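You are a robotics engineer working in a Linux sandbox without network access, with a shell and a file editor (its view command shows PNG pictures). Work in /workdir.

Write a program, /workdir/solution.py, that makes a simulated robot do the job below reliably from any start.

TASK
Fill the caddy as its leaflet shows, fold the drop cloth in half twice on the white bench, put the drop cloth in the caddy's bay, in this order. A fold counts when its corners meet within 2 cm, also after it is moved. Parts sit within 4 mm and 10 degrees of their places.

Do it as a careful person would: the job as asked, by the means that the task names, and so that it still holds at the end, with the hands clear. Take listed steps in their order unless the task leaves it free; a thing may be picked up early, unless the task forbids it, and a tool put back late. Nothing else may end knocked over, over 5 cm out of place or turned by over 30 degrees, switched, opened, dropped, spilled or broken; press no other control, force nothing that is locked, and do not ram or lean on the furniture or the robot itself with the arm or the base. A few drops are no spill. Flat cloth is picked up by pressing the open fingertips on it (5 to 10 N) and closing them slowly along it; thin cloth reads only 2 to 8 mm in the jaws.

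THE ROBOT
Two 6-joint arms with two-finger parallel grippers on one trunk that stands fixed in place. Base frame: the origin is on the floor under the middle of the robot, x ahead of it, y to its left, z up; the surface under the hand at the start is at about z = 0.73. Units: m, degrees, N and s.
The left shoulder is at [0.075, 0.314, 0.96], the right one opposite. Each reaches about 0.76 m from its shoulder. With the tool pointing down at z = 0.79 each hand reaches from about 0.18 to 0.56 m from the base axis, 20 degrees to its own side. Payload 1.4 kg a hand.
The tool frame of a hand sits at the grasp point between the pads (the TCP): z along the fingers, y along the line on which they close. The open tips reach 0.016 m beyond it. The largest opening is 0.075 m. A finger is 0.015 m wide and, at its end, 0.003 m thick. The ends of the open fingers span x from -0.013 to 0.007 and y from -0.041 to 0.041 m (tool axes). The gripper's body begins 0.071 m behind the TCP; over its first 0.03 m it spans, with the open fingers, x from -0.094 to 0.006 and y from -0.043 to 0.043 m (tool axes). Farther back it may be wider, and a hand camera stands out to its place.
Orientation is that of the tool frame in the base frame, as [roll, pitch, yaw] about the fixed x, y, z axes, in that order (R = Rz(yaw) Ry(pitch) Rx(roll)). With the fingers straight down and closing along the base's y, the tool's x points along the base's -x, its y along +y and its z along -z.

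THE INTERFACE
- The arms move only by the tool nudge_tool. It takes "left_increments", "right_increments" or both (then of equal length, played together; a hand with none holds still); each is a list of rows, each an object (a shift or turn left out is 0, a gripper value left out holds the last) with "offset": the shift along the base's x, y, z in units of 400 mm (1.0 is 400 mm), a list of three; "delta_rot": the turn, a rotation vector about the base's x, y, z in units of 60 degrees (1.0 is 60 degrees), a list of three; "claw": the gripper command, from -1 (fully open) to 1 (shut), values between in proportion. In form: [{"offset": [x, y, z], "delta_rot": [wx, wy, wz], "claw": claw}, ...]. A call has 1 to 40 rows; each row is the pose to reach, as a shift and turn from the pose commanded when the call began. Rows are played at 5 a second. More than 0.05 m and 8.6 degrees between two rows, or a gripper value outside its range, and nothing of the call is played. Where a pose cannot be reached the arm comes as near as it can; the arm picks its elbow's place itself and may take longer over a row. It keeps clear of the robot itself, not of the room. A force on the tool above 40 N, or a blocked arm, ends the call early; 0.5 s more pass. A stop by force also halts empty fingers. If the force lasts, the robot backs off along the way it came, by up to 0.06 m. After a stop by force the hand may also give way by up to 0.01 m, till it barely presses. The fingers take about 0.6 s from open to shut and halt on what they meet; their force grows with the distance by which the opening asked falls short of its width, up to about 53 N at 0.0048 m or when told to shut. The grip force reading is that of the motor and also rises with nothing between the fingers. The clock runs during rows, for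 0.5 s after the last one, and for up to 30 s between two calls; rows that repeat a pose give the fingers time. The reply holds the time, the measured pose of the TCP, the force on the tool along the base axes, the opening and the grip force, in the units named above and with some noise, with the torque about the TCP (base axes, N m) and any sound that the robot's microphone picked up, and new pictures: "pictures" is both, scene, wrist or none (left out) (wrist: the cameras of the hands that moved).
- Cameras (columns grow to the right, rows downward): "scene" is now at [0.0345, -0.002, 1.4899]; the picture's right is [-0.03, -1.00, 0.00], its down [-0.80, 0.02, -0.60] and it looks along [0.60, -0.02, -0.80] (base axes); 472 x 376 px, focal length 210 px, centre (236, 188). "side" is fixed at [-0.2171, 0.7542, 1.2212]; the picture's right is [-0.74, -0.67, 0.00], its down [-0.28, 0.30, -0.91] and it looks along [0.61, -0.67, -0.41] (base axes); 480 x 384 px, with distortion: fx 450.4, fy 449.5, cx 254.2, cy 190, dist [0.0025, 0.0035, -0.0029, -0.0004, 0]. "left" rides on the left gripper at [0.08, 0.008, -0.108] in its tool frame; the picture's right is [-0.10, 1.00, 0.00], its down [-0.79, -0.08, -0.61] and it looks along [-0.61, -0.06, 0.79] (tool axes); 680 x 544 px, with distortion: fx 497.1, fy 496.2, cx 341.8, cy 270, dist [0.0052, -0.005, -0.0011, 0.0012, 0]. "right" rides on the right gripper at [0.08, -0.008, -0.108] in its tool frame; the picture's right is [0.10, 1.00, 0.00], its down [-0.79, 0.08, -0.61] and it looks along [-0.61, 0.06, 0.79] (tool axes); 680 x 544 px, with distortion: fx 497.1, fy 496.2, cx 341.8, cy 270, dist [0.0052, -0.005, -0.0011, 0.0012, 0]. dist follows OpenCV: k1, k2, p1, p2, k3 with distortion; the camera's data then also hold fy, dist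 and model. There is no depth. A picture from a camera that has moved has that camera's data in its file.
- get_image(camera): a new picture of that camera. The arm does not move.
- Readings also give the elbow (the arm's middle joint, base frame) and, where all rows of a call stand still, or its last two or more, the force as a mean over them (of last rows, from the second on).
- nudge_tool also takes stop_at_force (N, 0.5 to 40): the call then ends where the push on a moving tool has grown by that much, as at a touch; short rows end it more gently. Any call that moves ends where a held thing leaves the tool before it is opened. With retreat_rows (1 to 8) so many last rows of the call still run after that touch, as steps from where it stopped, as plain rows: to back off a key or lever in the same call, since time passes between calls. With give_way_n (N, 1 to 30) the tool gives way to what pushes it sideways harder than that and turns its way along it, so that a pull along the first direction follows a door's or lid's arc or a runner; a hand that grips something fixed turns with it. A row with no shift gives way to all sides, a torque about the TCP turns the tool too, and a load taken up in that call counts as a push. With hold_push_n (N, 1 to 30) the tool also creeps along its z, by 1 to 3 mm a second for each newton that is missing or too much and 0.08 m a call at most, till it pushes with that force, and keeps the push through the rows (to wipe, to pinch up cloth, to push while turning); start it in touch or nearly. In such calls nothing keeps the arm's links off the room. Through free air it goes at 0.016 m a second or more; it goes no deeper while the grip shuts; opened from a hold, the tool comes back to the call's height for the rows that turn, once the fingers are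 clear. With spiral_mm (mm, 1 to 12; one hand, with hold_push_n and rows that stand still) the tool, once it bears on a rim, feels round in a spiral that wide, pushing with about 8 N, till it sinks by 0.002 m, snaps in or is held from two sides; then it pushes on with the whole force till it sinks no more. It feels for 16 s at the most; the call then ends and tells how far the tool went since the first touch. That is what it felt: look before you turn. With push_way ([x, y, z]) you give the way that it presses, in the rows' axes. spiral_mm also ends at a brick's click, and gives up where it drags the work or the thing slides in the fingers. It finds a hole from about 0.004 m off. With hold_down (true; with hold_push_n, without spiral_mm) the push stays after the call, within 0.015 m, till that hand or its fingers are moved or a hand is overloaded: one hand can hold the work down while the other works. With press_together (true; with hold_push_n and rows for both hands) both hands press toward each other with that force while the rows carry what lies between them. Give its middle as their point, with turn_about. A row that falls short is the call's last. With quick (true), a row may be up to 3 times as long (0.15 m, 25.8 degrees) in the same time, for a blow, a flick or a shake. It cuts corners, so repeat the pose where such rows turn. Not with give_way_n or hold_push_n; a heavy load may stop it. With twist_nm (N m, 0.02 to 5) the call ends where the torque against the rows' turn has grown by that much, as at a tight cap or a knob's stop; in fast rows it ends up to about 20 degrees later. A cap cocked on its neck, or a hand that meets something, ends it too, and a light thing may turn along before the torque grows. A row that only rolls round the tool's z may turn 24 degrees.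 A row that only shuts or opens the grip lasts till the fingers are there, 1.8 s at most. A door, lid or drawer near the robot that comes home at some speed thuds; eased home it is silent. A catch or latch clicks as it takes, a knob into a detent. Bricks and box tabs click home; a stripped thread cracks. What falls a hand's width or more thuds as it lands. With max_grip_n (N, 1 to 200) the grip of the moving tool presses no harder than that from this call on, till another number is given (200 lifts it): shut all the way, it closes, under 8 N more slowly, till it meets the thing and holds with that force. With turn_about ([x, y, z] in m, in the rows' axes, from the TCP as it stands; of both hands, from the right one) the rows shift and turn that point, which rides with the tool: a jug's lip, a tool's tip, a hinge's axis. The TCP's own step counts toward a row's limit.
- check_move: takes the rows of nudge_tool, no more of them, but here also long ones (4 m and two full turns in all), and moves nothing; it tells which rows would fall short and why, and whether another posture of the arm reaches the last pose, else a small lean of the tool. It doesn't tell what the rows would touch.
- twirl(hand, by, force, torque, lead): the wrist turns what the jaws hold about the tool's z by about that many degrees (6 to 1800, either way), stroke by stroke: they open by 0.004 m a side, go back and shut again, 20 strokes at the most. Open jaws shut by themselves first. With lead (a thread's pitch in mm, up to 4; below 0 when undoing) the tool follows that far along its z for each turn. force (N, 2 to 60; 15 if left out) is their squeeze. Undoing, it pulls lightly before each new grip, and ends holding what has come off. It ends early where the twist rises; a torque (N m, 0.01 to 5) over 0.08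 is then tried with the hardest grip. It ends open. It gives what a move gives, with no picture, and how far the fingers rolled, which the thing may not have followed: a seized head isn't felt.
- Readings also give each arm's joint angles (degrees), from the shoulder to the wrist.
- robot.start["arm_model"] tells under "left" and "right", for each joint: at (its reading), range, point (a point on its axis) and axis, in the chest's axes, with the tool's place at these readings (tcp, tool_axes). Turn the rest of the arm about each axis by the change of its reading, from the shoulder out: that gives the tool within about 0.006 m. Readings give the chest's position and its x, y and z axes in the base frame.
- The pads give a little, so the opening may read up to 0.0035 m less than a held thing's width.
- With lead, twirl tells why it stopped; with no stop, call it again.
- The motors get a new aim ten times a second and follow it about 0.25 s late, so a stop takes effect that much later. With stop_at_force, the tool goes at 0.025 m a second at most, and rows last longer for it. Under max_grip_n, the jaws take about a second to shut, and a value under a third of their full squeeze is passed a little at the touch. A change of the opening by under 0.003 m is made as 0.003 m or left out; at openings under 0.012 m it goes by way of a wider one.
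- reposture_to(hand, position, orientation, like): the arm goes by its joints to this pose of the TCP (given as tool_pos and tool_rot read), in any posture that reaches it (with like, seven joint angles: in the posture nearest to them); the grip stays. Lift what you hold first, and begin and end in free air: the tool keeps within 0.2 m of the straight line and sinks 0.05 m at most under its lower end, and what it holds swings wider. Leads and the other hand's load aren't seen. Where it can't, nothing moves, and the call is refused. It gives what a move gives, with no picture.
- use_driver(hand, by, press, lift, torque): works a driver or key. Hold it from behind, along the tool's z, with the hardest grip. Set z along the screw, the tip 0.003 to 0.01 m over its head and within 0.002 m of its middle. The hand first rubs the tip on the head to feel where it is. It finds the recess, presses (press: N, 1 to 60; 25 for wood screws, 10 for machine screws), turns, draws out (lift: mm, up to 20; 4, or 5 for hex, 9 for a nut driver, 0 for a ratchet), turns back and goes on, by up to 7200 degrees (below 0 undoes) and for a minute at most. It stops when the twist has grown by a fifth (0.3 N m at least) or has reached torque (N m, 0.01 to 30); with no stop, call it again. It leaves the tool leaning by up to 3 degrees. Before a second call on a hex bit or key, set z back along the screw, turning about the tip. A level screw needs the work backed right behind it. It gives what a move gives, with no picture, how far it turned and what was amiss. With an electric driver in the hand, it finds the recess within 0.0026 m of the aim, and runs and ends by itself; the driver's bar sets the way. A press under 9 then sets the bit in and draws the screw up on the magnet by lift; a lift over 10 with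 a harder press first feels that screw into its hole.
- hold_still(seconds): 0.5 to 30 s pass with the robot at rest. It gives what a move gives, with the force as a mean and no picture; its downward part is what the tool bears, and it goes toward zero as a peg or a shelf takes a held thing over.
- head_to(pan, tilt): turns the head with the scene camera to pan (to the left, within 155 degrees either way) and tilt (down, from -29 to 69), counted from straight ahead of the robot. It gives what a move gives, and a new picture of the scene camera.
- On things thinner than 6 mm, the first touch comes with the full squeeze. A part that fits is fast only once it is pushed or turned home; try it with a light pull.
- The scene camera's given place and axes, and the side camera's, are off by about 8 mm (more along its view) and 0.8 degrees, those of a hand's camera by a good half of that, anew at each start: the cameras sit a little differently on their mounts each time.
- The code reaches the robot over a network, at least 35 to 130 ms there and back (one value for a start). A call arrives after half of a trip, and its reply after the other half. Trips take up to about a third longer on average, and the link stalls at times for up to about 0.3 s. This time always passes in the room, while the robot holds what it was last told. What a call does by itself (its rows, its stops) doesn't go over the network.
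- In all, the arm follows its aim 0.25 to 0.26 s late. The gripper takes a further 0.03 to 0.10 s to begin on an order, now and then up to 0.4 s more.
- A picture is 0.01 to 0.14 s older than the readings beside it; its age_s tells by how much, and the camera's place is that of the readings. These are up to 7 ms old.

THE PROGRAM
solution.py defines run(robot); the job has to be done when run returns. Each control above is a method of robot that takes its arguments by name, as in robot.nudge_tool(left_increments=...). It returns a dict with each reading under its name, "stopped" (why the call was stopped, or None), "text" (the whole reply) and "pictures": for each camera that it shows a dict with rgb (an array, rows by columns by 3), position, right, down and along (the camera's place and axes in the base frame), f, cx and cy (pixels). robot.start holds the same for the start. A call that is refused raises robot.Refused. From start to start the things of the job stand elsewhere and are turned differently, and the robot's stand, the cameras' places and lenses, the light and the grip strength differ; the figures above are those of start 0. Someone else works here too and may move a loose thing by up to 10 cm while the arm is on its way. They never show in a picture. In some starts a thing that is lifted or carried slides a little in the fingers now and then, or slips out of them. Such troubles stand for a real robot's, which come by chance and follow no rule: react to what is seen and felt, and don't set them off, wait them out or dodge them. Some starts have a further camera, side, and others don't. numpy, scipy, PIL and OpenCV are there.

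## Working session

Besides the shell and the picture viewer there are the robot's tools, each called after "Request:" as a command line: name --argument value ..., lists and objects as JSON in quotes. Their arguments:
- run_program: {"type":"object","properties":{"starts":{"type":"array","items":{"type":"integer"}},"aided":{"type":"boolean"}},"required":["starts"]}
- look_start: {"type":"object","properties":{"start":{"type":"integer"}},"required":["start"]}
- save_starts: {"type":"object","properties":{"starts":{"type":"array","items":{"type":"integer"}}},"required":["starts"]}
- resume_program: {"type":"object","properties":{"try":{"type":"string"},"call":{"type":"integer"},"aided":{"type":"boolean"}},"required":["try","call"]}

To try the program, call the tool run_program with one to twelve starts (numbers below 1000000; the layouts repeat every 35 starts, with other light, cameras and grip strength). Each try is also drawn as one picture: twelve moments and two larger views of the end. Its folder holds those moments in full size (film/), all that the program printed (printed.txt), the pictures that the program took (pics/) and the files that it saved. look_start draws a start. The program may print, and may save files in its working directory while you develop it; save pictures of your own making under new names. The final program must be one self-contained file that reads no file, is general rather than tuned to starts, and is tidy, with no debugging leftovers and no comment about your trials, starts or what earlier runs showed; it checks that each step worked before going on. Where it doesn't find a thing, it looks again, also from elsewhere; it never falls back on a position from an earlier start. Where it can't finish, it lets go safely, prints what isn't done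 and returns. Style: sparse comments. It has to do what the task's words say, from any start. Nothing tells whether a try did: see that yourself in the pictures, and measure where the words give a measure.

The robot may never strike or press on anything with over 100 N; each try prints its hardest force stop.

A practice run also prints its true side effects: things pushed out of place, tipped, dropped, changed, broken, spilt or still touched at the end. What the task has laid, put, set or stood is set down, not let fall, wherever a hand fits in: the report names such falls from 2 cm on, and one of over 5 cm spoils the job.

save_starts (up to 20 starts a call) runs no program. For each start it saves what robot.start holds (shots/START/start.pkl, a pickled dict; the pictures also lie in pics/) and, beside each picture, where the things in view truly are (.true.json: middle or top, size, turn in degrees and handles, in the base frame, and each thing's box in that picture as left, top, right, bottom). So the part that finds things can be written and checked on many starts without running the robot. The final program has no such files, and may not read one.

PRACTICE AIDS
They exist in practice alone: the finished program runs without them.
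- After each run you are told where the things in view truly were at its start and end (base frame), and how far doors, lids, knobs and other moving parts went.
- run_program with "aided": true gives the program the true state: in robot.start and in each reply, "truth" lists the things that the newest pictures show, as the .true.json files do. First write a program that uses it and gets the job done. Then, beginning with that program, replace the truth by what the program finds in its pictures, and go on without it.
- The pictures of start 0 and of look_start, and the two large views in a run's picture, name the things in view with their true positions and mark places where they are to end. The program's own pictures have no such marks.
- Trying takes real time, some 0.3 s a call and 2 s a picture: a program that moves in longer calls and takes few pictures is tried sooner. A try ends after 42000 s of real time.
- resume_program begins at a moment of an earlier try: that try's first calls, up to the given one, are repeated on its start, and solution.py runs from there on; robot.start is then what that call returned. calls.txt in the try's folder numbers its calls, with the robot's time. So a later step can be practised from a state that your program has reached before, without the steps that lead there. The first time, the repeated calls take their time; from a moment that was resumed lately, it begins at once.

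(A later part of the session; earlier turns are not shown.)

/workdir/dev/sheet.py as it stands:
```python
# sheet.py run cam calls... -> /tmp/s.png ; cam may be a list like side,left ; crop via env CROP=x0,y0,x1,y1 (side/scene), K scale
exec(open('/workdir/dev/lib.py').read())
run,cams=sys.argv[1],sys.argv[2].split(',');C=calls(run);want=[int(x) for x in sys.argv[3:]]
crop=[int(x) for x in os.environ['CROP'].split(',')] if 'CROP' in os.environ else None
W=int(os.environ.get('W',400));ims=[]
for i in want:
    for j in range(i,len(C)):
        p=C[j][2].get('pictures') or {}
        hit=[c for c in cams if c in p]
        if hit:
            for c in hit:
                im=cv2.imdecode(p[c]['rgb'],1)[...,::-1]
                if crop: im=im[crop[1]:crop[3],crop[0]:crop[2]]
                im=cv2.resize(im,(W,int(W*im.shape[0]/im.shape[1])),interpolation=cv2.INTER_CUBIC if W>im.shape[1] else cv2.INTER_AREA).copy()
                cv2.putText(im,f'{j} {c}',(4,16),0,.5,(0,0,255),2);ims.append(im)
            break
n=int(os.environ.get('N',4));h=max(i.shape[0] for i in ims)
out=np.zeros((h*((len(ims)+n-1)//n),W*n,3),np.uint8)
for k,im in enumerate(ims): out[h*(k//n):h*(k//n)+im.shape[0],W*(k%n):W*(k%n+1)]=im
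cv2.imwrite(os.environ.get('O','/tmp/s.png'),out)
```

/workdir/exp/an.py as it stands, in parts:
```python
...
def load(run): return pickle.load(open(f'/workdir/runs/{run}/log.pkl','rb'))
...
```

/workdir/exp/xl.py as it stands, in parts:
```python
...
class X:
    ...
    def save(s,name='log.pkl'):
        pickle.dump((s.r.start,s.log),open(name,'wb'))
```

```bash
cd /workdir && cat src/f_hands.py
```

```text
class Worker(Body):
    """Moves about the bench and looks at it."""

    def __init__(self, robot):
        super().__init__(robot)
        self.world = None

    def picture(self, arm):
        """What the arm's camera shows now."""
        pictures = self.reply.get('pictures') or {}
        if arm.name not in pictures:
            pictures = self.robot.get_image(camera=arm.name)['pictures']
        return View(pictures[arm.name], arm).hide_gripper()

    def look_round(self, pan, tilt):
        return View(self.call('head_to', pan=pan, tilt=tilt)['pictures']['scene'])

    def parking(self, arm):
        out = radians(72) * arm.side
        return at_height(arm.base + 0.33 * level(out), 0.98), hand_frame(out, 0.1)

    def route(self, arm, pose, load=None, start=None):
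        """The lowest joint path to the pose that keeps clear of everything."""
        spheres = hand_spheres(max(arm.opening, arm.width))
        spheres = spheres if load is None else np.vstack([spheres, load.spheres()])
        skip = () if load is None else (load.name,)
        start = arm.q if start is None else start
        ends = arm.pose(start), pose
        best = -1, None
        for z in np.arange(min(ends[0][0][2], pose[0][2]), 1.02, 0.025):
            over = [arm.raised(p, R, z) for p, R in ends]
            try:
                rise = arm.line(over[:1], start)
                across = arm.arc(over[1], rise[-1])
                path = np.vstack([rise, across, arm.line([pose], across[-1])])
            except Trouble:
                continue
            p, R = arm.pose(path)
            gone, away = arm.effort(path), np.minimum(norm(p - p[0], axis=1), norm(p - p[-1], axis=1))
            margins = (self.world.clearance(spheres, p, R, skip) - np.minimum(0.024, 0.01 * np.minimum(gone, gone[-1] - gone)),
                       4 * (trunk_clearance(arm, spheres, p, R) - np.minimum(0.008, 0.1 * away)))
            margin = min(m.min() - min(0, m[0], m[-1]) for m in margins)
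            best = max(best, (margin, path), key=lambda option: option[0])
            if margin >= -0.001:
                break
        if best[0] < -0.015:
            raise Trouble(f'no free way for the {arm.name} hand')
        return best[1]

    def detour(self, arm, pose, other):
        """A joint path to the pose that also keeps clear of the other arm."""
        best = -1, None
        for back in (0, 0.09, 0.18, 0.24):
            via = pose[0] + back * (0.3 * UP - level(bearing(pose[0] - arm.base))), pose[1]
            if trunk_clearance(arm, hand_spheres(OPEN), *via) < 0.012:
                via = pose[0] + back * (0.3 * UP + arm.side * NORTH), pose[1]
            with suppress(Trouble):
                path = self.route(arm, via)
                path = np.vstack([path, arm.line([pose], path[-1])])
                best = max(best, (arms_gap({arm: path, other: other.q}, 0.05).min(), path), key=lambda option: option[0])
            if best[0] > 0.018:
                break
        log('   GAPS sidle %.3f back %.2f' % (best[0], back))  #D
        if best[0] < 0.005:
            raise Trouble(f'the {other.name} arm is in the way')
        return best[1]

    def travel(self, goals, load=None, speed=1.0, stay=False, **options):
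        """An idle arm makes way, unless it holds something or is to stay."""
        paths = {arm: self.route(arm, pose, load) for arm, pose in goals.items()}
        for idle in set(self.arms) - set(goals):
            if stay or idle.opening == 0:
                paths = {arm: self.detour(arm, pose, idle) for arm, pose in goals.items()}
            elif arms_gap({**paths, idle: idle.q}, OPEN).min() < 0.06:
                self.move({idle: self.route(idle, self.parking(idle))})
        self.move(paths, speed, **options)
        for arm, (p, _) in goals.items():
            if norm(arm.pose()[0] - p) > 0.03:
                raise Blocked(f'the {arm.name} hand was stopped on its way')

    def park(self, *arms):
        away = {arm: self.parking(arm) for arm in arms if norm(arm.pose()[0] - self.parking(arm)[0]) > 0.05}
        if away:
            self.travel(away)

    def viewpoint(self, arm, target, distance, swing, pitch, lowest=0.9, row=130):
        """The usable pose nearest to one that shows target in that row, swing degrees off the arm's direction."""
        swings, pitches, distances = (a.ravel() for a in np.meshgrid(
            np.arange(-60, 61, 15), np.arange(-25, 46, 10), np.arange(-0.09, 0.16, 0.03)))
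        R = hand_frame(bearing(target - arm.base) + radians(swing + swings), radians(pitches))
        ray = R @ arm.eye[1] @ unit(np.array([0, (row - 270) / 497, 1]))
        p = target - ray * (distance + distances)[:, None] - R @ arm.eye[0]
        cost = np.abs(swings) / 30 + np.abs(pitches - pitch) / 20 + np.abs(distances) / 0.05
        cost += 100 * ((arm.slack(p, R) < 0.08) | (p[:, 2] < lowest) | (trunk_clearance(arm, hand_spheres(OPEN), p, R) < 0.02))
        cost += 100 * (self.world.clearance(hand_spheres(OPEN), p, R) < 0.03) + 100 * (np.abs(bearing(p - arm.base)) > 1.6)
        best = cost.argmin()
        return (p[best], R[best]) if cost[best] < 100 else None

    def overview(self):
        """Rough places of caddy, board and cloth from the head camera."""
        self.move({arm: arm.arc(self.parking(arm)) for arm in self.arms}, openings={arm: OPEN for arm in self.arms})
        for pan, tilt in ((0, 56), (-12, 50), (12, 62)):
            view = self.look_round(pan, tilt)
            found = [find_landmark(Caddy([0.47, -0.35, 0]), view, radians(np.arange(0, 360, 6))),
                     find_landmark(Board([0.42, 0.28, 0]), view, radians(np.arange(-180, 0, 6))),
                     find_landmark(Sheet([0.45, 0.05, 0]), view, radians(np.arange(-24, 25, 4)))]
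            if min(share for _, share in found) > 0.35:
                return World(*(mark for mark, _ in found), self.arms)
        raise Trouble('caddy, board and cloth were not all found')

    def look_down(self):
        """Pictures of the landmarks from high up and from many sides, with the postures."""
        world = self.world
        holes, board, sheet = world.caddy.world([0, -0.12, 0.02]), world.board.frame[0], world.sheet
        wishes = {self.left: [(board + [-0.06, 0, 0], 0.42, 0, -15), (board + [-0.14, 0.02, 0], 0.36, 10, -25),
                              (board + [0.03, 0.03, 0], 0.36, 50, -5), (board + [0.17, 0.02, 0], 0.36, 0, -15),
                              (board + [0.13, 0, 0], 0.32, -50, 5), (board + [0.1, -0.03, 0], 0.3, 30, 25),
                              (sheet.world([0.08, 0.05, 0]), 0.34, 0, 25), (sheet.world([-0.13, 0.12, 0]), 0.33, -30, 5)],
                  self.right: [(holes, 0.36, 0, -5), (holes, 0.26, -45, 5), (holes, 0.22, 0, 35), (holes, 0.24, 45, 15),
                               (sheet.world([-0.1, -0.08, 0]), 0.33, 20, 5), (sheet.world([0.1, -0.08, 0]), 0.32, -20, 25),
                               (holes, 0.2, 15, -15), (world.caddy.frame[0], 0.36, -15, 15)]}
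        shots = {arm: [] for arm in self.arms}
        for pair in zip(*wishes.values()):
            goals = {arm: self.viewpoint(arm, *wish) or self.parking(arm) for arm, wish in zip(wishes, pair)}
            if goals[self.left][0][1] - goals[self.right][0][1] < 0.25:
                goals[self.right] = self.parking(self.right)
            self.move({arm: arm.arc(pose) for arm, pose in goals.items()}, rest=1, pictures='wrist')
            for arm in goals:
                shots[arm].append((self.reply['pictures'][arm.name], arm.q))
        return shots

    def look_across(self):
        """Low pictures from where each arm reaches over to the other's side."""
        world, views = self.world, []
        for arm, mark in ((self.right, world.board), (self.left, world.caddy)):
            for x, y, pitch, swing in ((0.3, 0.02, 0.4, 0.4), (0.35, 0.08, 0.6, 0)):
                p = np.array([x, 0.5 * world.sheet.place[1] - 0.02 - y * arm.side, 0.875])
                heading = bearing(p - arm.base)
                heading += np.clip(wrap(bearing(mark.frame[0] - p) - heading), -swing, swing)
                with suppress(Trouble):
                    self.travel({arm: (p, hand_frame(heading, pitch))}, rest=1, pictures='wrist')
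                    views.append(self.picture(arm))
        return views

    def refine(self, sightings, views):
        """Adjust all to these sightings, and then to ever closer ones in the views."""
        world = self.world
        for scale in (20, 6, 2):
            adjust(sightings, self.arms, world.landmarks, scale)
        for reach in (5, 3, 2):
            sightings = [s for view in views for s in sight(view, world.landmarks, reach)]
            adjust(sightings, self.arms, world.landmarks, reach / 4)
        world.parts = {i: world.brush_at_home(i) for i in range(3)}
        return sightings

    def survey(self):
        """Calibrate both arms on the landmarks. Gives the left hand's pictures from above."""
        world, views, sightings = self.world, [], []
        for (arm, shots), mark in zip(self.look_down().items(), (world.board, world.caddy)):
            if not calibrate_eye(arm, [picture for picture, _ in shots]):
                raise Trouble(f'the {arm.name} camera does not show its fingers')
            own = [View(picture, arm, q).hide_gripper() for picture, q in shots]
            if calibrate_arm(arm, own, mark) < 150:
                raise Trouble(f'the {arm.name} camera does not show its landmark')
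            sheet = sweep(world.sheet, own, 0.04, 0.004, radians(np.arange(-4, 5)), 4)[0][1]
            sightings += [s for view in own for s in sight(view, [mark])]
            sightings += [(view, world.sheet, *rest) for view in own for _, _, *rest in sight(view, [sheet], 5)]
            views += own
        sightings = self.refine(sightings, views)
        low = [view for view in self.look_across() if lock_on(view, world.landmarks, 35)]
        log('low views', len(low))  #D
        self.refine(sightings + [s for view in low for s in sight(view, world.landmarks)], views + low)
        return [view for view in views if view.arm is self.left]
```

```bash
cd /workdir && grep -n "def calibrate_eye" -B42 -A50 src/*.py | sed 's/^src\/[a-z_]*.py[-:][0-9]*[-:]//' | cut -c1-190; W=320 N=4 python dev/sheet.py 046_start51 left 3 5 6 8 9 11 12 14
```

```text
        if gap not in self.blurs:
            self.blurs[gap] = cv2.GaussianBlur(self.image, (0, 0), gap / 2).round().astype(np.uint8)
        (a, left), (b, right) = (self.sample(uv + side * gap * normal, self.blurs[gap]) for side in (-1, 1))
        weights = (steps / (0.5 * (steps ** 2).sum(-1, keepdims=True))).astype(np.float32)
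        return np.clip(np.einsum('...c,...c', b - a.astype(np.float32), weights), -0.5, 1) * (left & right)

    def support(self, edges, shifts, gap):
        """How many samples of the contour show when it is shifted in space."""
        return self.contrast(self.project(edges.points + shifts[:, None]), self.normals(edges)[1], edges.steps, gap).sum(1)


def grid(reach, step):
    """Level offsets on a square grid."""
    x = np.arange(-int(reach / step), int(reach / step) + 1) * step
    return np.stack([*np.meshgrid(x, x), np.zeros((len(x), len(x)))], -1).reshape(-1, 3)


def twist_jacobian(points, gradient, centre):
    """Derivatives by a turn about centre and by a shift of the points."""
    return np.c_[np.cross(points - centre, gradient), gradient]


def robust_step(residual, jacobian, scale, state, spread):
    """One Gauss-Newton step with Cauchy weights and a Gaussian prior round zero."""
    weight = 1 / (1 + (residual / scale) ** 2) / (2 * scale) ** 2
    normal = jacobian.T @ (jacobian * weight[:, None]) + np.diag(1 / spread ** 2)
    return -np.linalg.solve(normal, jacobian.T @ (weight * residual) + state / spread ** 2)


def fit_camera(view, edges, reaches, turn_spread, shift_spread):
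    """Move the camera till the edges fit. Gives the numbers of fitting and of visible samples."""
    state, spread = np.zeros(6), np.repeat([turn_spread, shift_spread], 3)
    for reach in reaches:
        pixels, normal, found, visible = view.match(edges, reach)
        for _ in range(3):
            residual, gradient = view.misfit(edges.points[found], pixels[found], normal[found])
            step = robust_step(residual, -twist_jacobian(edges.points[found], gradient, view.p), reach / 4, state, spread)
            state += step
            view.R, view.p = turn(step[:3]) @ view.R, view.p + step[3:]
    return (np.abs(residual) < 1).sum(), visible.sum()


def calibrate_eye(arm, pictures):
    """Find the hand camera's mount from the outline of the open fingers."""
    view = View(pictures[0])
    view.image = np.sort([View(picture).image for picture in pictures], 0)[-2]
    view.p, view.R = arm.eye
    parts = []
    for side, outline in zip((1, -1), finger_outlines(arm.width)):
        parts += [Edges.line(a, b, count, [50 * side] * 3) for a, b, count in zip(outline, outline[1:], (14, 8, 3, 4, 8, 12))]
    fitting, visible = fit_camera(view, Edges.join(parts), (30, 20, 12, 8, 5, 3, 2, 2), 0.007, 0.005)
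    if fitting > 0.6 * visible:
        arm.eye = view.p, view.R
    return fitting > 0.6 * visibleTraceback (most recent call last):
  File "/workdir/dev/sheet.py", line 3, in <module>
    run,cams=sys.argv[1],sys.argv[2].split(',');C=calls(run);want=[int(x) for x in sys.argv[3:]]
                                                  ~~~~~^^^^^
  File "<string>", line 17, in calls
FileNotFoundError: [Errno 2] No such file or directory: '/workdir/runs/046_start51/calls.pkl'
```

View /tmp/s.png

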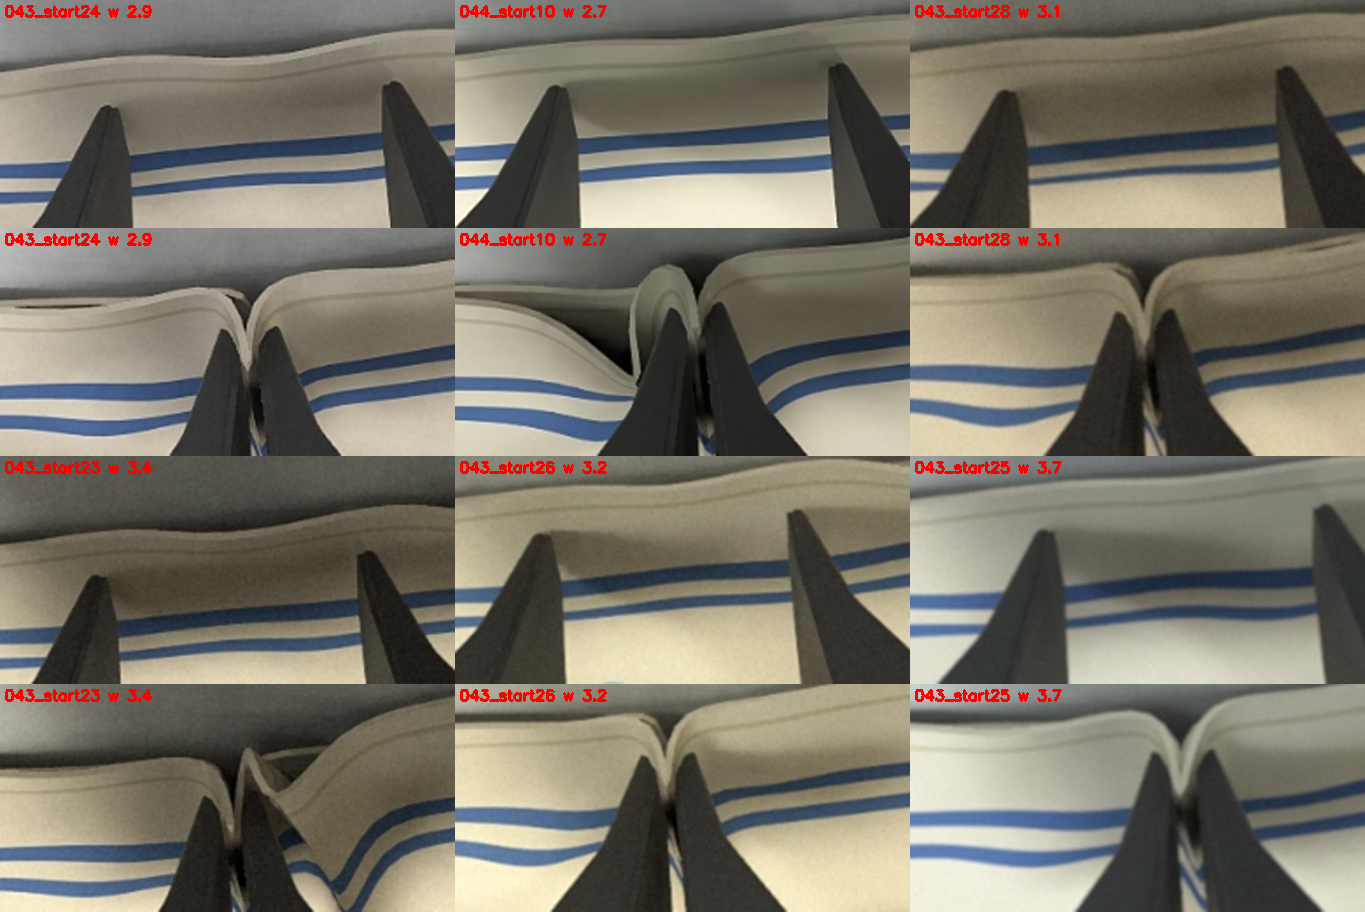

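View /workdir/runs/046_start31/film.png

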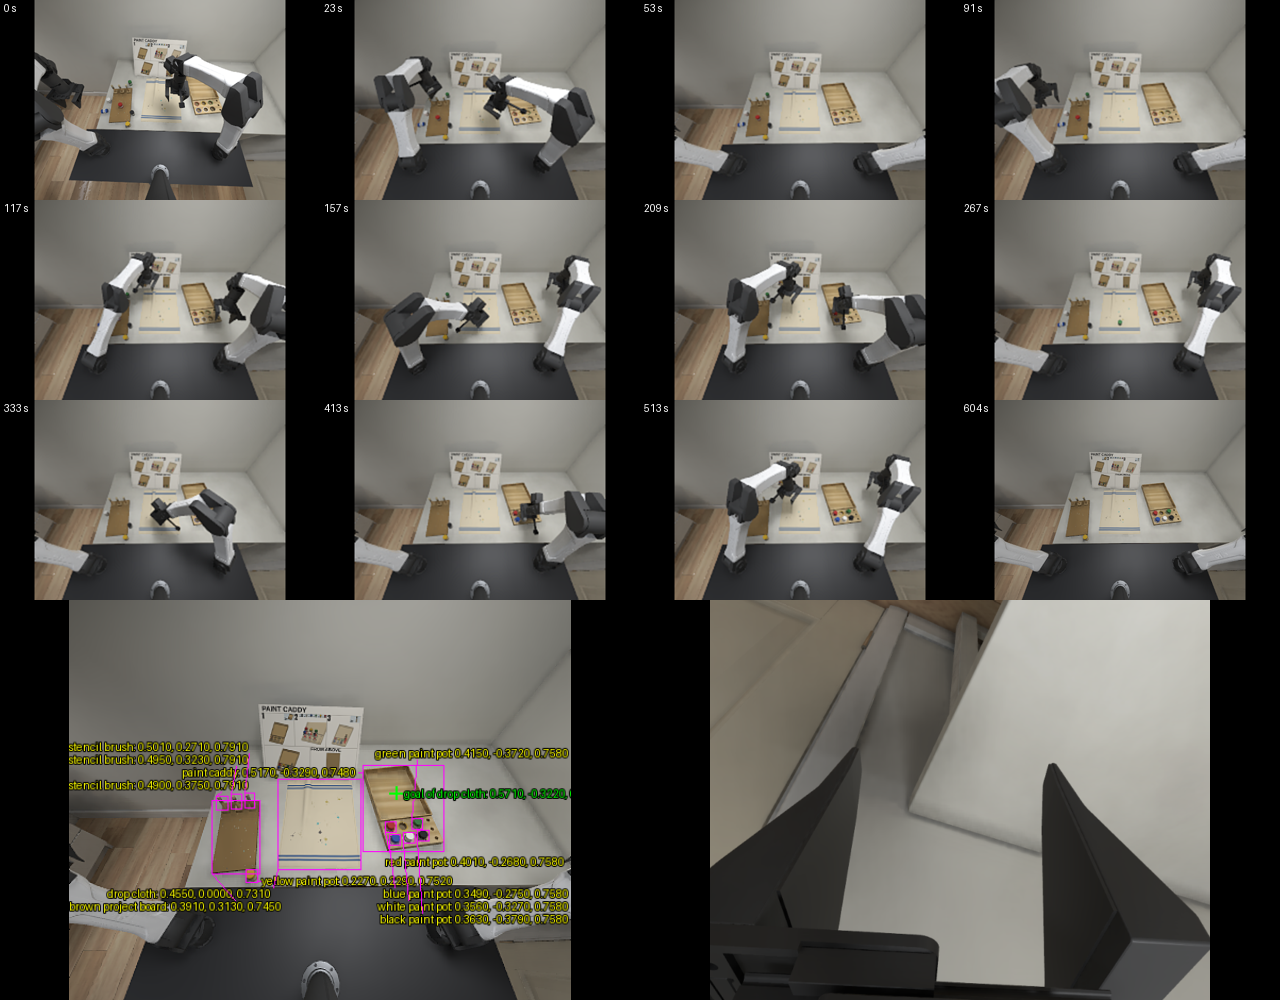

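View /workdir/runs/046_start33/film.png

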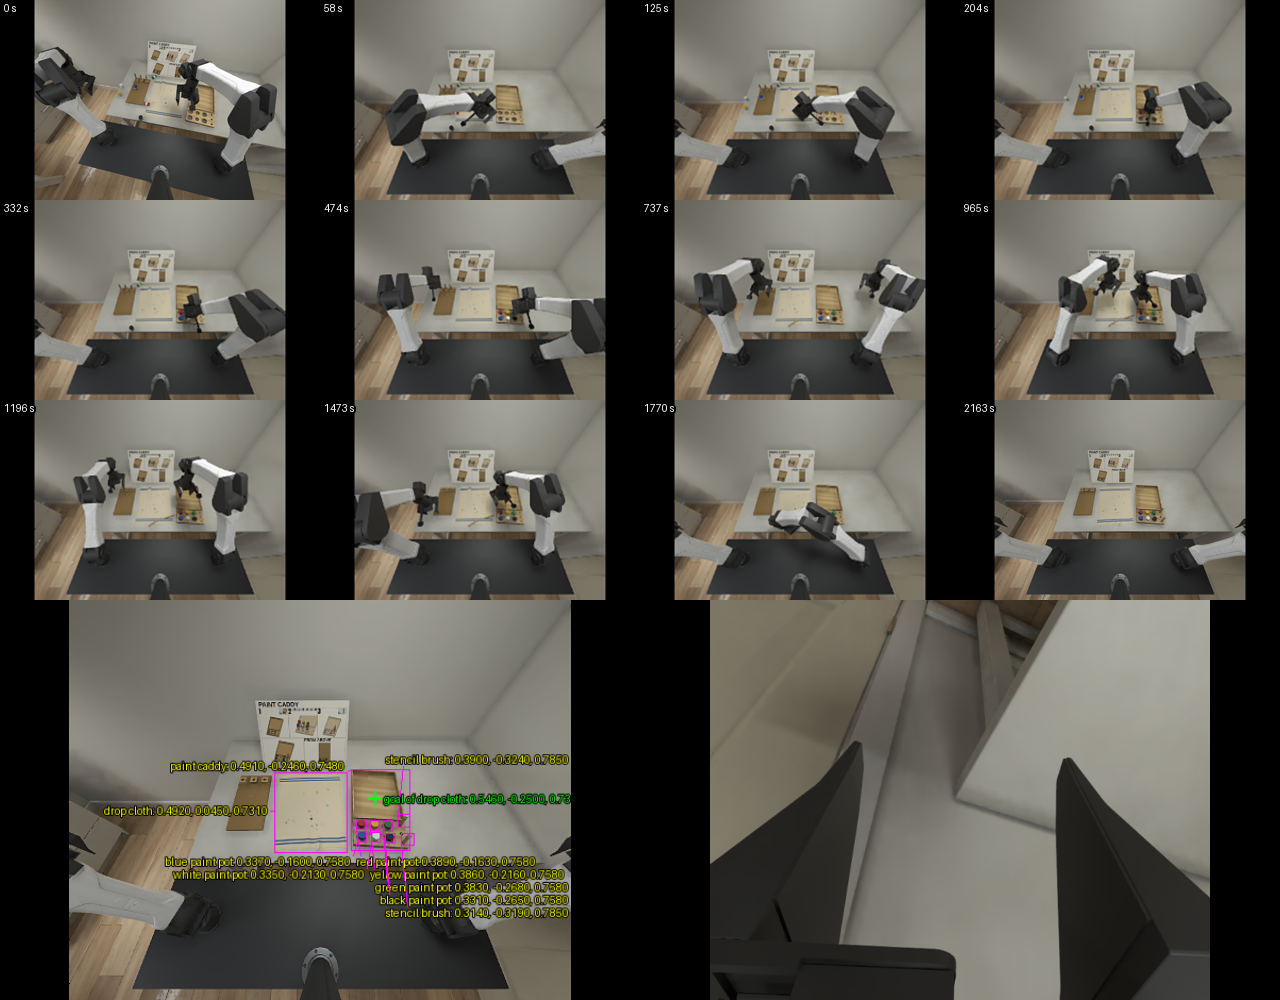

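```bash
cd /workdir && cat src/b_arm.py | sed -n 1,175p; cat > /tmp/t51.py <<'E'
import runpy, json, sys, numpy as np, cv2
from PIL import Image
g=runpy.run_path('/workdir/solution.py'); globals().update(g)
def pic(run,n,cam):
    d=json.load(open(f'/workdir/runs/{run}/pics/{n:03d}_{cam}.json')); d['rgb']=np.array(Image.open(f'/workdir/runs/{run}/pics/{n:03d}_{cam}.png').convert('RGB')); return d
ps=[pic('046_start51',n,'left') for n in (3,5,6,8,9,11,12,14)]
print({k:v for k,v in ps[0].items() if k!='rgb'})
im=np.sort([p['rgb'] for p in ps],0)[-2]
Image.fromarray(np.hstack([im,ps[0]['rgb']])).save('/tmp/s.png')
E
python /tmp/t51.py
```

```text
class Arm:
    """One arm: its calibration, and commands that lead each joint by its friction lag."""

    def __init__(self, name, start):
        self.name = name
        self.side = 1 if name == 'left' else -1
        self.base = np.array([0.06, 0.3 * self.side, 0])
        self.offsets, self.shift, self.tilt = np.zeros(6), np.zeros(3), np.zeros(3)
        self.read(start)
        self.aim = self.q.copy()
        self.opening = OPEN
        self.lag = np.stack([np.zeros(6), radians([0.25, 1.1, 0.8, 0.6, 0.7, 0.7])], 1)
        self.lag_cov = np.tile(np.diag(radians([0.3, 0.25]) ** 2), (6, 1, 1))
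        camera = start['pictures'][name]
        p, R = forward(self.base, self.q)[:2]
        self.eye = R.T @ (camera['position'] - p), R.T @ camera_axes(camera)
        self.attempt, self.failures, self.shyness = None, [], 0

    @contextmanager
    def wary(self):
        """If the step fails, keep away from the pose that was attempted, and from the trunk if the arm was stopped."""
        try:
            yield
        except Trouble as trouble:
            log('TROUBLE', trouble)  #D
            self.failures.append(self.attempt)
            self.shyness += 0.005 * isinstance(trouble, Blocked)

    def take_heart(self):
        self.failures, self.shyness = [], 0

    def read(self, reply):
        R = Rotation.from_euler('xyz', reply[self.name + '_tool_rot'], degrees=True).as_matrix()
        self.q = inverse(self.base, np.array(reply[self.name + '_tool_pos']), R)
        self.width = reply[self.name + '_width']
        self.force = np.array(reply[self.name + '_contact_force'])

    @property
    def mount(self):
        """The shift and turn by which the whole arm is off."""
        pivot, R = self.base + 0.96 * UP, turn(self.tilt + [0.002 * self.side, -0.015, 0])
        return pivot - R @ pivot + self.shift, R

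    def chain(self, q=None):
        """Like forward, but as the arm truly stands."""
        origin, M = self.mount
        p, R, points, axes = forward(self.base, (self.q if q is None else q) + self.offsets)
        return p @ M.T + origin, M @ R, points @ M.T + origin, axes @ M.T

    def pose(self, q=None):
        return self.chain(q)[:2]

    def joints(self, p, R):
        origin, M = self.mount
        return inverse(self.base, (p - origin) @ M, M.T @ R) - self.offsets

    def slack(self, p, R):
        """How far the joints stay from their limits, in radians; negative out of reach."""
        return margins(self.joints(p, R)).min(-1)

    def jacobian(self, point):
        """How a point that rides with the tool moves with each joint."""
        _, _, origins, axes = self.chain()
        return np.cross(axes, point - origins).T

    def raised(self, p, R, z):
        """The pose lifted to at least that height, and drawn in as far as the reach demands."""
        if z <= p[2]:
            return p, R
        points = at_height(p, z) - np.outer(np.arange(0, 0.15, 0.005), level(bearing(p - self.base)))
        return points[np.argmax(self.slack(points, R) > 0.03)], R

    def line(self, poses, start=None):
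        """Joint path along straight lines through the poses."""
        q = self.q if start is None else start
        path, (p0, R0) = [q[None]], self.pose(q)
        for p, R in poses:
            w = turn_of(R @ R0.T)
            t = np.linspace(0, 1, 2 + int(max(norm(p - p0) / 0.01, norm(w) / 0.04)))[1:, None]
            path.append(self.joints(p0 + t * (p - p0), turn(t * w) @ R0))
            p0, R0 = p, R
        return self.checked(np.vstack(path))

    def arc(self, pose, start=None):
        """Joint path that turns all joints evenly."""
        q, goal = self.q if start is None else start, self.joints(*pose)
        return self.checked(np.linspace(q, goal, 2 + int(np.abs(goal - q).max() / 0.03)))

    def checked(self, path):
        if (margins(path[1:]) + [0, 0, 0.2, 0, 0, 0]).min() < -0.07:
            raise Trouble(f'the {self.name} hand cannot reach')
        return path

    def effort(self, path):
        """Progress along a joint path, in rows at full speed."""
        p, R = forward(self.base, path)[:2]
        shifts, turns = norm(np.diff(p, axis=0), axis=1), norm(turn_of(R[1:] @ R[:-1].mT), axis=1)
        return np.r_[0, np.cumsum(np.maximum(shifts / 0.04, turns / 0.125) + 1e-6)]

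    def lead(self, path):
        """Commands that drag the joints along the path."""
        middle, half = self.lag.T
        aims, aim, q = [], self.aim, self.q
        for goal in path:
            moving = np.abs(goal - q) > 0.08 * half + radians(0.02)
            aim = np.where(moving, goal + middle + half * np.sign(goal - q), aim)
            q = np.where(moving, goal, q)
            aims.append(np.clip(aim, JOINT_LOW, JOINT_HIGH))
        return aims

    def pushing(self, force):
        """The command with which the fingertips press with this force where they are."""
        p, R, origins, axes = forward(self.base, self.q + self.offsets)
        give = np.cross(axes, p + 0.014 * R[:, 2] - origins) @ force / STIFFNESS
        middle, half = self.lag.T
        return self.q + middle + give + np.clip(give, -half, half)

    def learn(self, before, aims):
        """Update each joint's dead band from the lag that is left after a free move."""
        middle, half = self.lag.T
        if np.abs(self.aim - self.q - middle).max() > radians(5):
            return
        q, way = before, np.zeros(6)
        for aim in aims:
            dragged = np.clip(q, aim - middle - half, aim - middle + half)
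            way = np.where(np.abs(dragged - q) > 1e-4, np.sign(dragged - q), way)
            q = dragged
        for j in np.flatnonzero(way):
            h = np.array([1, way[j]])
            travel = min(np.abs(self.q - before).max(), 0.5)
            cov = self.lag_cov[j] + np.diag(radians([0.3, 0.15]) ** 2) * (travel + 0.02)
            gain = cov @ h / (h @ cov @ h + radians(0.15) ** 2)
            self.lag[j] += gain * (self.aim[j] - self.q[j] - h @ self.lag[j])
            self.lag_cov[j] = cov - np.outer(gain, h @ cov)
        self.lag[:, 1] = np.clip(self.lag[:, 1], radians(0.1), radians(2))
        self.lag[:, 0] = np.clip(self.lag[:, 0], *(self.aim - self.q + np.outer([-1.2, 1.2], self.lag[:, 1])))

    def forget_aim(self):
        """The robot has reset its command to about where the arm is."""
        self.aim = self.q.copy()
        self.lag[:, 0] = 0
        self.lag_cov[:] = np.diag(radians([0.6, 0.1]) ** 2)


def camera_axes(picture):
    u, _, vt = np.linalg.svd(np.c_[picture['right'], picture['down'], picture['along']])
    return u @ vt


class Body:
    """Plays joint paths on the robot."""

    def __init__(self, robot):
        self.robot = robot
        self.left, self.right = self.arms = Arm('left', robot.start), Arm('right', robot.start)
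        self.reply = robot.start

    def call(self, control, **arguments):
        self.reply = getattr(self.robot, control)(**arguments)
        for arm in self.arms:
            arm.read(self.reply)
        return self.reply

    def send(self, aims, openings=None, **options):
        """One call through the commanded joint angles; steps that are too long are split."""
        poses = {arm: [forward(arm.base, q)[:2] for q in [arm.aim, *aims[arm]]] for arm in aims}
        count = len(next(iter(aims.values())))
        widths = {arm: np.r_[arm.opening, np.broadcast_to((openings or {}).get(arm, arm.opening), count)] for arm in aims}
        rows = {arm: [] for arm in aims}
        for i in range(count):
            steps = {arm: (way[i + 1][0] - way[i][0], turn_of(way[i + 1][1] @ way[i][1].T)) for arm, way in poses.items()}
            parts = 1 + int(max(max(norm(d) / 0.049, norm(w) / 0.147) for d, w in steps.values()))
            for arm, (d, w) in steps.items():
{'position': [0.1957, 0.2834, 1.1022], 'right': [0.3223, 0.9463, -0.0256], 'down': [0.8056, -0.2601, 0.5323], 'along': [0.4971, -0.1923, -0.8461], 'f': 497.1, 'cx': 341.8, 'cy': 270.0, 'fy': 496.2, 'dist': [0.0052, -0.005, -0.0011, 0.0012, 0], 'model': 'radial', 'age_s': 0.036}
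```

View /tmp/s.png

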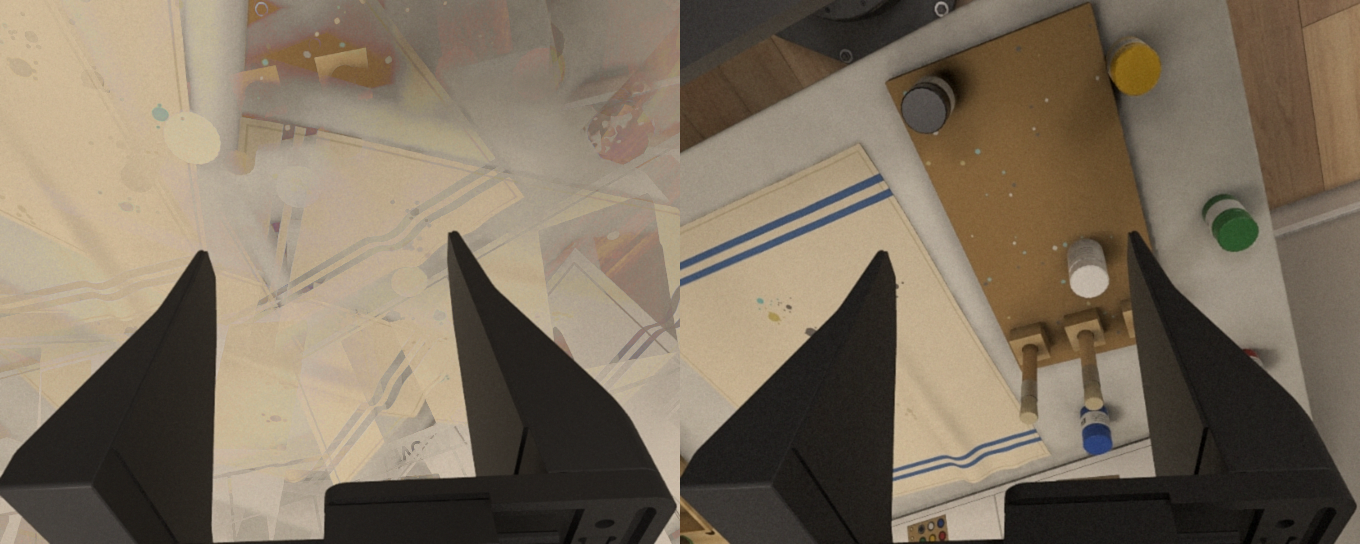

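```bash
cd /workdir && sed -n 1,75p src/c_view.py; grep -n "def finger_outlines" -A14 src/*.py | cut -d- -f3-; cat src/e_world.py; cat dev/df.sh; ls dev | tr '\n' ' '; awk 'NR%12==0' runs/046_start33/calls.txt | tr '\n' ';'
```

```text
# ------------------------------------------------------------------ vision

# Outline of a finger in the hand camera's view: x, y beyond the pad's face, z (tool axes).
FINGER = np.array([[6.6, 23.6, -52], [6.6, 7.55, -13.6], [6.5, 2.7, 14.3], [5.9, 0, 13.7],
                   [-4.4, 0, 13.7], [-17, 0, -0.4], [-56.6, 2.7, -43.9]]) / 1000


def finger_outlines(width):
    return [(FINGER + [0, width / 2, 0]) * [1, side, 1] for side in (1, -1)]


class Edges:
    """Contour samples: points, tangents, and the colour step from left to right of each (zero for any step)."""

    def __init__(self, points, tangents, step):
        self.points = np.reshape(points, (-1, 3))
        self.tangents = np.broadcast_to(tangents, self.points.shape)
        self.steps = np.broadcast_to(np.asarray(step, float), self.points.shape)

    @staticmethod
    def join(parts):
        return Edges(*(np.vstack([getattr(e, name) for e in parts]) for name in ('points', 'tangents', 'steps')))

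    @staticmethod
    def line(a, b, count, step):
        a, b = np.array(a, float), np.array(b, float)
        return Edges(a + np.outer((np.arange(count) + 1) / (count + 1), b - a), unit(b - a), step)

    @staticmethod
    def circle(centre, radius, count, step):
        a = np.arange(count) * 2 * pi / count
        return Edges(centre + radius * level(a), level(a + pi / 2), step)

    def moved(self, p, R):
        return Edges(self.points @ R.T + p, self.tangents @ R.T, self.steps)

    def __getitem__(self, index):
        return Edges(self.points[index], self.tangents[index], self.steps[index])


class View:
    """An undistorted picture with the pose of its camera."""

    def __init__(self, picture, arm=None, q=None):
        self.focal = np.array([picture['f'], picture.get('fy', picture['f'])])
        self.centre = np.array([picture['cx'], picture['cy']], float)
        lens = np.vstack([np.c_[np.diag(self.focal), self.centre], [0, 0, 1]])
        rgb = cv2.undistort(np.asarray(picture['rgb']), lens, np.array(picture.get('dist', np.zeros(5)), float))[:440]
        self.image = cv2.GaussianBlur(rgb.astype(np.float32), (0, 0), 0.7)
        self.hidden = np.ones(rgb.shape[:2], np.uint8)
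        self.hidden[4:-4, 4:-4] = 0
        self.p, self.R = np.array(picture['position'], float), camera_axes(picture)
        self.arm, self.blurs = arm, {}
        if arm:
            self.q, self.width, self.play = arm.q if q is None else q, arm.width, np.zeros(6)
            self.place()

    def tool(self):
        return self.arm.pose(self.q + self.play)

    def place(self):
        p, R = self.tool()
        self.p, self.R = p + R @ self.arm.eye[0], R @ self.arm.eye[1]

    def hide_gripper(self):
        p, R = self.tool()
        self.hidden[430:] = 1
        for outline in finger_outlines(self.width):
            uv = self.project(np.vstack([outline, outline[0] - [0.04, 0, 0]]) @ R.T + p)
            polygon = [uv.round().astype(np.int32)]
            cv2.fillPoly(self.hidden, polygon, 1)
            cv2.polylines(self.hidden, polygon, True, 1, 7)
        return self
src/c_view.py:10:def finger_outlines(width):
    return [(FINGER + [0, width / 2, 0]) * [1, side, 1] for side in (1, -1)]


class Edges:
    """Contour samples: points, tangents, and the colour step from left to right of each (zero for any step)."""

    def __init__(self, points, tangents, step):
        self.points = np.reshape(points, (-1, 3))
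        self.tangents = np.broadcast_to(tangents, self.points.shape)
        self.steps = np.broadcast_to(np.asarray(step, float), self.points.shape)

    @staticmethod
    def join(parts):
        return Edges(*(np.vstack([getattr(e, name) for e in parts]) for name in ('points', 'tangents', 'steps')))


# ----------------------------------------------------------- room to move

DEPTH = 0.018
WRIST_SPHERES = slice(10, 13)


class Part:
    """A paint pot (named by its colour) or a brush (numbered), maybe sunk in a hole."""

    def __init__(self, name, foot, axis=UP, sunk=0):
        self.name, self.foot, self.axis = name, np.array(foot, float), np.array(axis, float)
        self.is_pot, self.sunk = name in PAINTS, sunk
        self.radius, self.length = (0.015, 0.044) if self.is_pot else (0.007, 0.098)

    def __str__(self):
        return f'the {self.name} pot' if self.is_pot else f'brush {self.name + 1}'

    @property
    def upright(self):
        return self.axis[2] > 0.8

    @property
    def middle(self):
        return self.along(self.length / 2)

    def along(self, distance):
        return self.foot + np.multiply.outer(distance, self.axis)

    def moved(self, p, R):
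        return Part(self.name, R @ self.foot + p, R @ self.axis, self.sunk)

    def seen_from(self, p, R):
        return Part(self.name, (self.foot - p) @ R, self.axis @ R, self.sunk)

    def reversed(self):
        return Part(self.name, self.along(self.length), -self.axis)

    def levelled(self):
        """Exactly standing or lying, if it nearly is."""
        axis = unit(self.axis * ([0, 0, 1] if abs(self.axis[2]) > 0.99 else [1, 1, 0] if abs(self.axis[2]) < 0.1 else 1))
        return Part(self.name, self.middle - axis * self.length / 2, axis, self.sunk)

    def distance(self, points):
        return cylinder_distance(points - self.middle, self.axis, self.radius, self.length)

    def spheres(self):
        centres = self.along(np.linspace(self.radius, self.length - self.radius, int(self.length / self.radius)))
        return np.c_[centres, np.full(len(centres), 1.1 * self.radius)]


def outside(*excesses):
    return np.sqrt(sum(np.maximum(e, 0) ** 2 for e in excesses)) + np.minimum(reduce(np.maximum, excesses), 0)


def box_distance(points, low, high):
    return outside(*(np.maximum(a - x, x - b) for x, a, b in zip(np.moveaxis(points, -1, 0), low, high)))


def cylinder_distance(offsets, axis, radius, length):
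    axial = offsets @ axis
    radial = np.sqrt(np.abs(np.einsum('...i,...i', offsets, offsets) - axial ** 2))
    return outside(radial - radius, np.abs(axial) - length / 2)


@cache
def hand_spheres(width):
    """The hand as spheres (x, y, z, radius) in the tool frame."""
    spheres = [(80, 0, -108, 24), (45, 0, -125, 14), (-44, 0, -120, 34), (-44, 0, -165, 42)]
    spheres += [(x, y, -86, 17) for x in (-79, -55, -31, -8) for y in (-42, -14, 14, 42)]
    for z, front, thick in ((15, -5, 3), (8, -10, 4.5), (0, -17, 5.5), (-8, -24, 7), (-17, -32, 9), (-28, -42, 14),
                            (-40, -53, 19), (-52, -66, 24), (-64, -82, 24)):
        pad = [(x, 0) for x in np.linspace(front, 6.5, 2 + int(-front / 11))]
        back = [(6.5, thick), (front / 2, 0.7 * thick), (front, 0.3 * thick)]
        spheres += [(x, side * (500 * width + y), z, 0.5) for x, y in pad + back for side in (1, -1)]
    return np.array(spheres) / 1000


def placed(spheres, p, R):
    return spheres[:, :3] @ R.mT + p[..., None, :]


class World:
    """What is known about the bench."""

    def __init__(self, caddy, board, sheet, arms=()):
        self.arms = arms
        self.caddy, self.board, self.sheet = self.landmarks = caddy, board, sheet
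        self.parts = {i: self.brush_at_home(i) for i in range(3)}
        self.done, self.leeway = set(), 0

    def brush_at_home(self, i):
        return Part(i, self.board.world([0.052 * (i - 1), 0.105, Board.TOP]), sunk=DEPTH)

    def seat(self, name):
        """The part as it is to sit in the caddy."""
        return Part(name, self.caddy.world([*Caddy.HOLES[name][:2], Caddy.FLOOR]), sunk=DEPTH)

    def regions(self, points):
        """Which points lie over the bench, the cloth, the board and the caddy."""
        sheet, board, caddy = (mark.local(points)[..., :2] for mark in (self.sheet, self.board, self.caddy))
        bench = (np.abs(points[..., 0] - self.sheet.place[0]) < 0.27) & (np.abs(points[..., 1] + 0.1) < 0.7)
        return bench, *((np.abs(at) < half).all(-1) for at, half in ((sheet, Sheet.HALF), (board, (0.075, 0.145)), (caddy, (0.105, 0.188))))

    def floor(self, points):
        bench, sheet, board, caddy = self.regions(points)
        block = caddy & (self.caddy.local(points)[..., 1] < -0.078)
        return BENCH + np.select([block, caddy, board, sheet, bench], [Caddy.TOP, Caddy.FLOOR, Board.TOP, 0.001, 0], np.nan)

    def albedo(self, points):
        """The colour of the ground as a multiple of the bench's."""
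        bench, sheet, board, caddy = (region[..., None] for region in self.regions(points))
        bench = bench & (points[..., 1:2] < self.board.place[1] + 0.15)
        return np.select([caddy, board, sheet, bench], np.array(
            [(0.8, 0.69, 0.53), (0.77, 0.63, 0.44), (1.22, 1.19, 1.11), (1, 1, 1)]), np.nan)

    def distance(self, points, skip=()):
        """From points to the nearest thing other than the bench top; exact up to some centimetres."""
        def near(centre, radius):
            return box_distance(centre, low, high) < radius + 0.07

        flat = points.reshape(-1, 3).T.copy()
        low, high = flat.min(1, initial=9), flat.max(1, initial=-9)
        sheet = self.sheet.local(points)
        gaps = [np.maximum(0.82 * (Sheet.HALF[0] + 0.02 + 0.7 * sheet[..., 2] - sheet[..., 0]), np.abs(sheet[..., 1] + 0.03) - 0.27)]
        if near(self.caddy.frame[0], 0.215):
            at = self.caddy.local(points)
            gaps += [np.maximum(box_distance(at, (-0.105, -0.078, -1), (0.105, 0.188, Caddy.RIM)),
                                -box_distance(at, (-0.1, -0.073, Caddy.FLOOR), (0.1, 0.183, 1))),
                     box_distance(at, (-0.105, -0.188, -1), (0.105, -0.078, Caddy.TOP))]
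        if near(self.board.frame[0], 0.165):
            at = self.board.local(points)
            gaps += [box_distance(at, (-0.075, -0.145, -1), (0.075, 0.145, Board.TOP)),
                     box_distance(at, (-0.067, 0.09, -1), (0.067, 0.12, 0.03))]
        gaps += [part.distance(points) for name, part in self.parts.items() if name not in skip and near(part.middle, 0.03)]
        return reduce(np.minimum, gaps)

    def clearance(self, spheres, p, R, skip=()):
        points = placed(spheres, p, R)
        return (np.minimum(self.distance(points, skip), points[..., 2] - BENCH + 0.004) - spheres[:, 3]).min(-1) + self.leeway


def arm_spheres(posture, width):
    """Centres and radii of spheres that cover an arm, for one or many postures."""
    p, R, (_, shoulder, elbow, knuckle, wrist, _), axes = posture
    knob = elbow + 0.06 * unit(np.cross(knuckle - elbow, axes[2]))
    links = [(a + t * (b - a), r) for a, b, r in ((shoulder, elbow, 0.04), (knob, knuckle, 0.035)) for t in (0.2, 0.4, 0.6, 0.8)]
    links += [(elbow, 0.075), (knob, 0.048), (knuckle, 0.045), (wrist, 0.04), (wrist + 0.06 * axes[4], 0.038)]
    hand = hand_spheres(width)
    hand = hand[(hand[:, 3] > 0.01) | (np.arange(len(hand)) % 7 == 0)]
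    centres = np.concatenate([np.stack([centre for centre, _ in links], -2), placed(hand, p, R)], -2)
    return centres, np.r_[[r for _, r in links], hand[:, 3]]


def arms_gap(postures, width):
    """Room between the arms: the lesser of the true one and the one that the robot reckons with."""
    gaps = []
    for true in (0, 1):
        (a, ra), (b, rb) = (arm_spheres(arm.chain(q) if true else forward(arm.base, q), width) for arm, q in postures.items())
        squares = (a * a).sum(-1)[..., None] + (b * b).sum(-1)[..., None, :] - 2 * a @ b.mT
        gaps.append((np.sqrt(np.abs(squares)) - ra[:, None] - rb).min((-1, -2)))
    return np.minimum(*gaps)


def trunk_clearance(arm, spheres, p, R):
    """Distance to the robot's own trunk: the lesser of the true one and the one that the robot reckons with."""
    points = np.array([placed(spheres, p, R) + 0.004 * EAST, placed(spheres, *forward(arm.base, arm.joints(p, R))[:2])])
    plate = box_distance(points, (-1, -0.405, 0.79), (0.167, 0.405, 0.86))
    shoulder = cylinder_distance(points - arm.base - 1.05 * UP, UP, 0.09, 0.4)
    return (np.minimum(plate, shoulder) - spheres[:, 3]).min((0, -1)) - arm.shyness
#!/bin/bash
cd /workdir; export OMP_NUM_THREADS=1
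(timeout 550 python dev/dry3.py y9 ${A:-0 1 2 3 4 5 6 7 8 9} > /tmp/a.txt 2>&1 &  timeout 550 python dev/dry3.py y9 ${B:-10 11 12 13 14 15 16 17 18 19} > /tmp/b.txt 2>&1; wait); cat /tmp/a.txt /tmp/b.txt | grep -v "^TRY" | awk '/^--/ {printf "\n%s:", $2; next} /^MOVE/ {printf " %s%s%s/%s", substr($2,1,3), substr($3,1,1), $5, substr($7,4,2); if ($3=="left") {gsub(/[\[\]]/,""); printf "(%.2f,%.2f)", $8,$9}; next} {printf " <%s>", $0}' | sed 's/(0.33,0.00)//g; s/(0\./(./g; s/,0\./,./g; s/,-0\./,-./g' | cut -c1-600
an.py bh.py bpics.py btable.py collect.py dc.sh df.sh dry.py dry2.py dry3.py dry_fill.py dryc.py ends.py fake.py grid.py hang.py lagdata.py lib.py mkstates.py names.py plan_view.py probes.py rec.py replay21.py report.py res.sh sheet.py show_sv.py t_cal.py t_find.py t_held.py t_kin.py t_kin2.py t_plan.py t_room.py t_site.py t_sites.py t_sv.py tpics.py x1.py x10.py x11.py x12.py x13.py x14.py x15.py x16.py x17.py x18.py x19.py x2.py x20.py x21.py x22.py x23.py x24.py x25.py x26.py x27.py x28.py x29.py x3.py x4.py x5.py x6.py x7.py x8.py x9.py xb.py xd.py xl.py xq.py xs.py xt.py y1.py y2.py y3.py y4.py y9.py z1.py 12 45.3 s nudge_tool;24 108.0 s nudge_tool;36 136.3 s nudge_tool;48 156.9 s nudge_tool;60 190.0 s nudge_tool;72 216.9 s nudge_tool;84 241.0 s nudge_tool;96 268.8 s nudge_tool;108 297.0 s nudge_tool;120 326.4 s nudge_tool;132 348.2 s nudge_tool;144 381.5 s nudge_tool;156 402.2 s nudge_tool;168 436.1 s nudge_tool;180 463.9 s nudge_tool;192 488.5 s nudge_tool;204 511.7 s nudge_tool;216 560.6 s nudge_tool;228 585.0 s nudge_tool;240 628.5 s nudge_tool;252 669.0 s nudge_tool;264 708.4 s nudge_tool;276 743.7 s nudge_tool;288 787.5 s nudge_tool;300 825.7 s nudge_tool;312 858.7 s nudge_tool;324 881.7 s nudge_tool;336 941.2 s nudge_tool;348 984.7 s nudge_tool;360 1024.3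 s nudge_tool;372 1062.5 s nudge_tool;384 1103.1 s nudge_tool;396 1142.6 s nudge_tool;408 1182.1 s nudge_tool;420 1225.1 s nudge_tool;432 1267.3 s nudge_tool;444 1305.5 s nudge_tool;456 1351.8 s nudge_tool;468 1401.7 s nudge_tool;480 1440.5 s nudge_tool;492 1481.2 s nudge_tool;504 1521.8 s nudge_tool;516 1584.7 s nudge_tool;528 1612.9 s nudge_tool;540 1670.8 s nudge_tool;552 1714.9 s nudge_tool;564 1743.2 s nudge_tool;576 1795.0 s nudge_tool;588 1818.4 s nudge_tool;600 1842.1 s nudge_tool;612 1880.6 s nudge_tool;624 1925.0 s nudge_tool;636 1969.3 s nudge_tool;648 2005.2 s nudge_tool;660 2031.3 s nudge_tool;672 2056.6 s nudge_tool;684 2095.9 s nudge_tool;696 2137.0 s nudge_tool;
```

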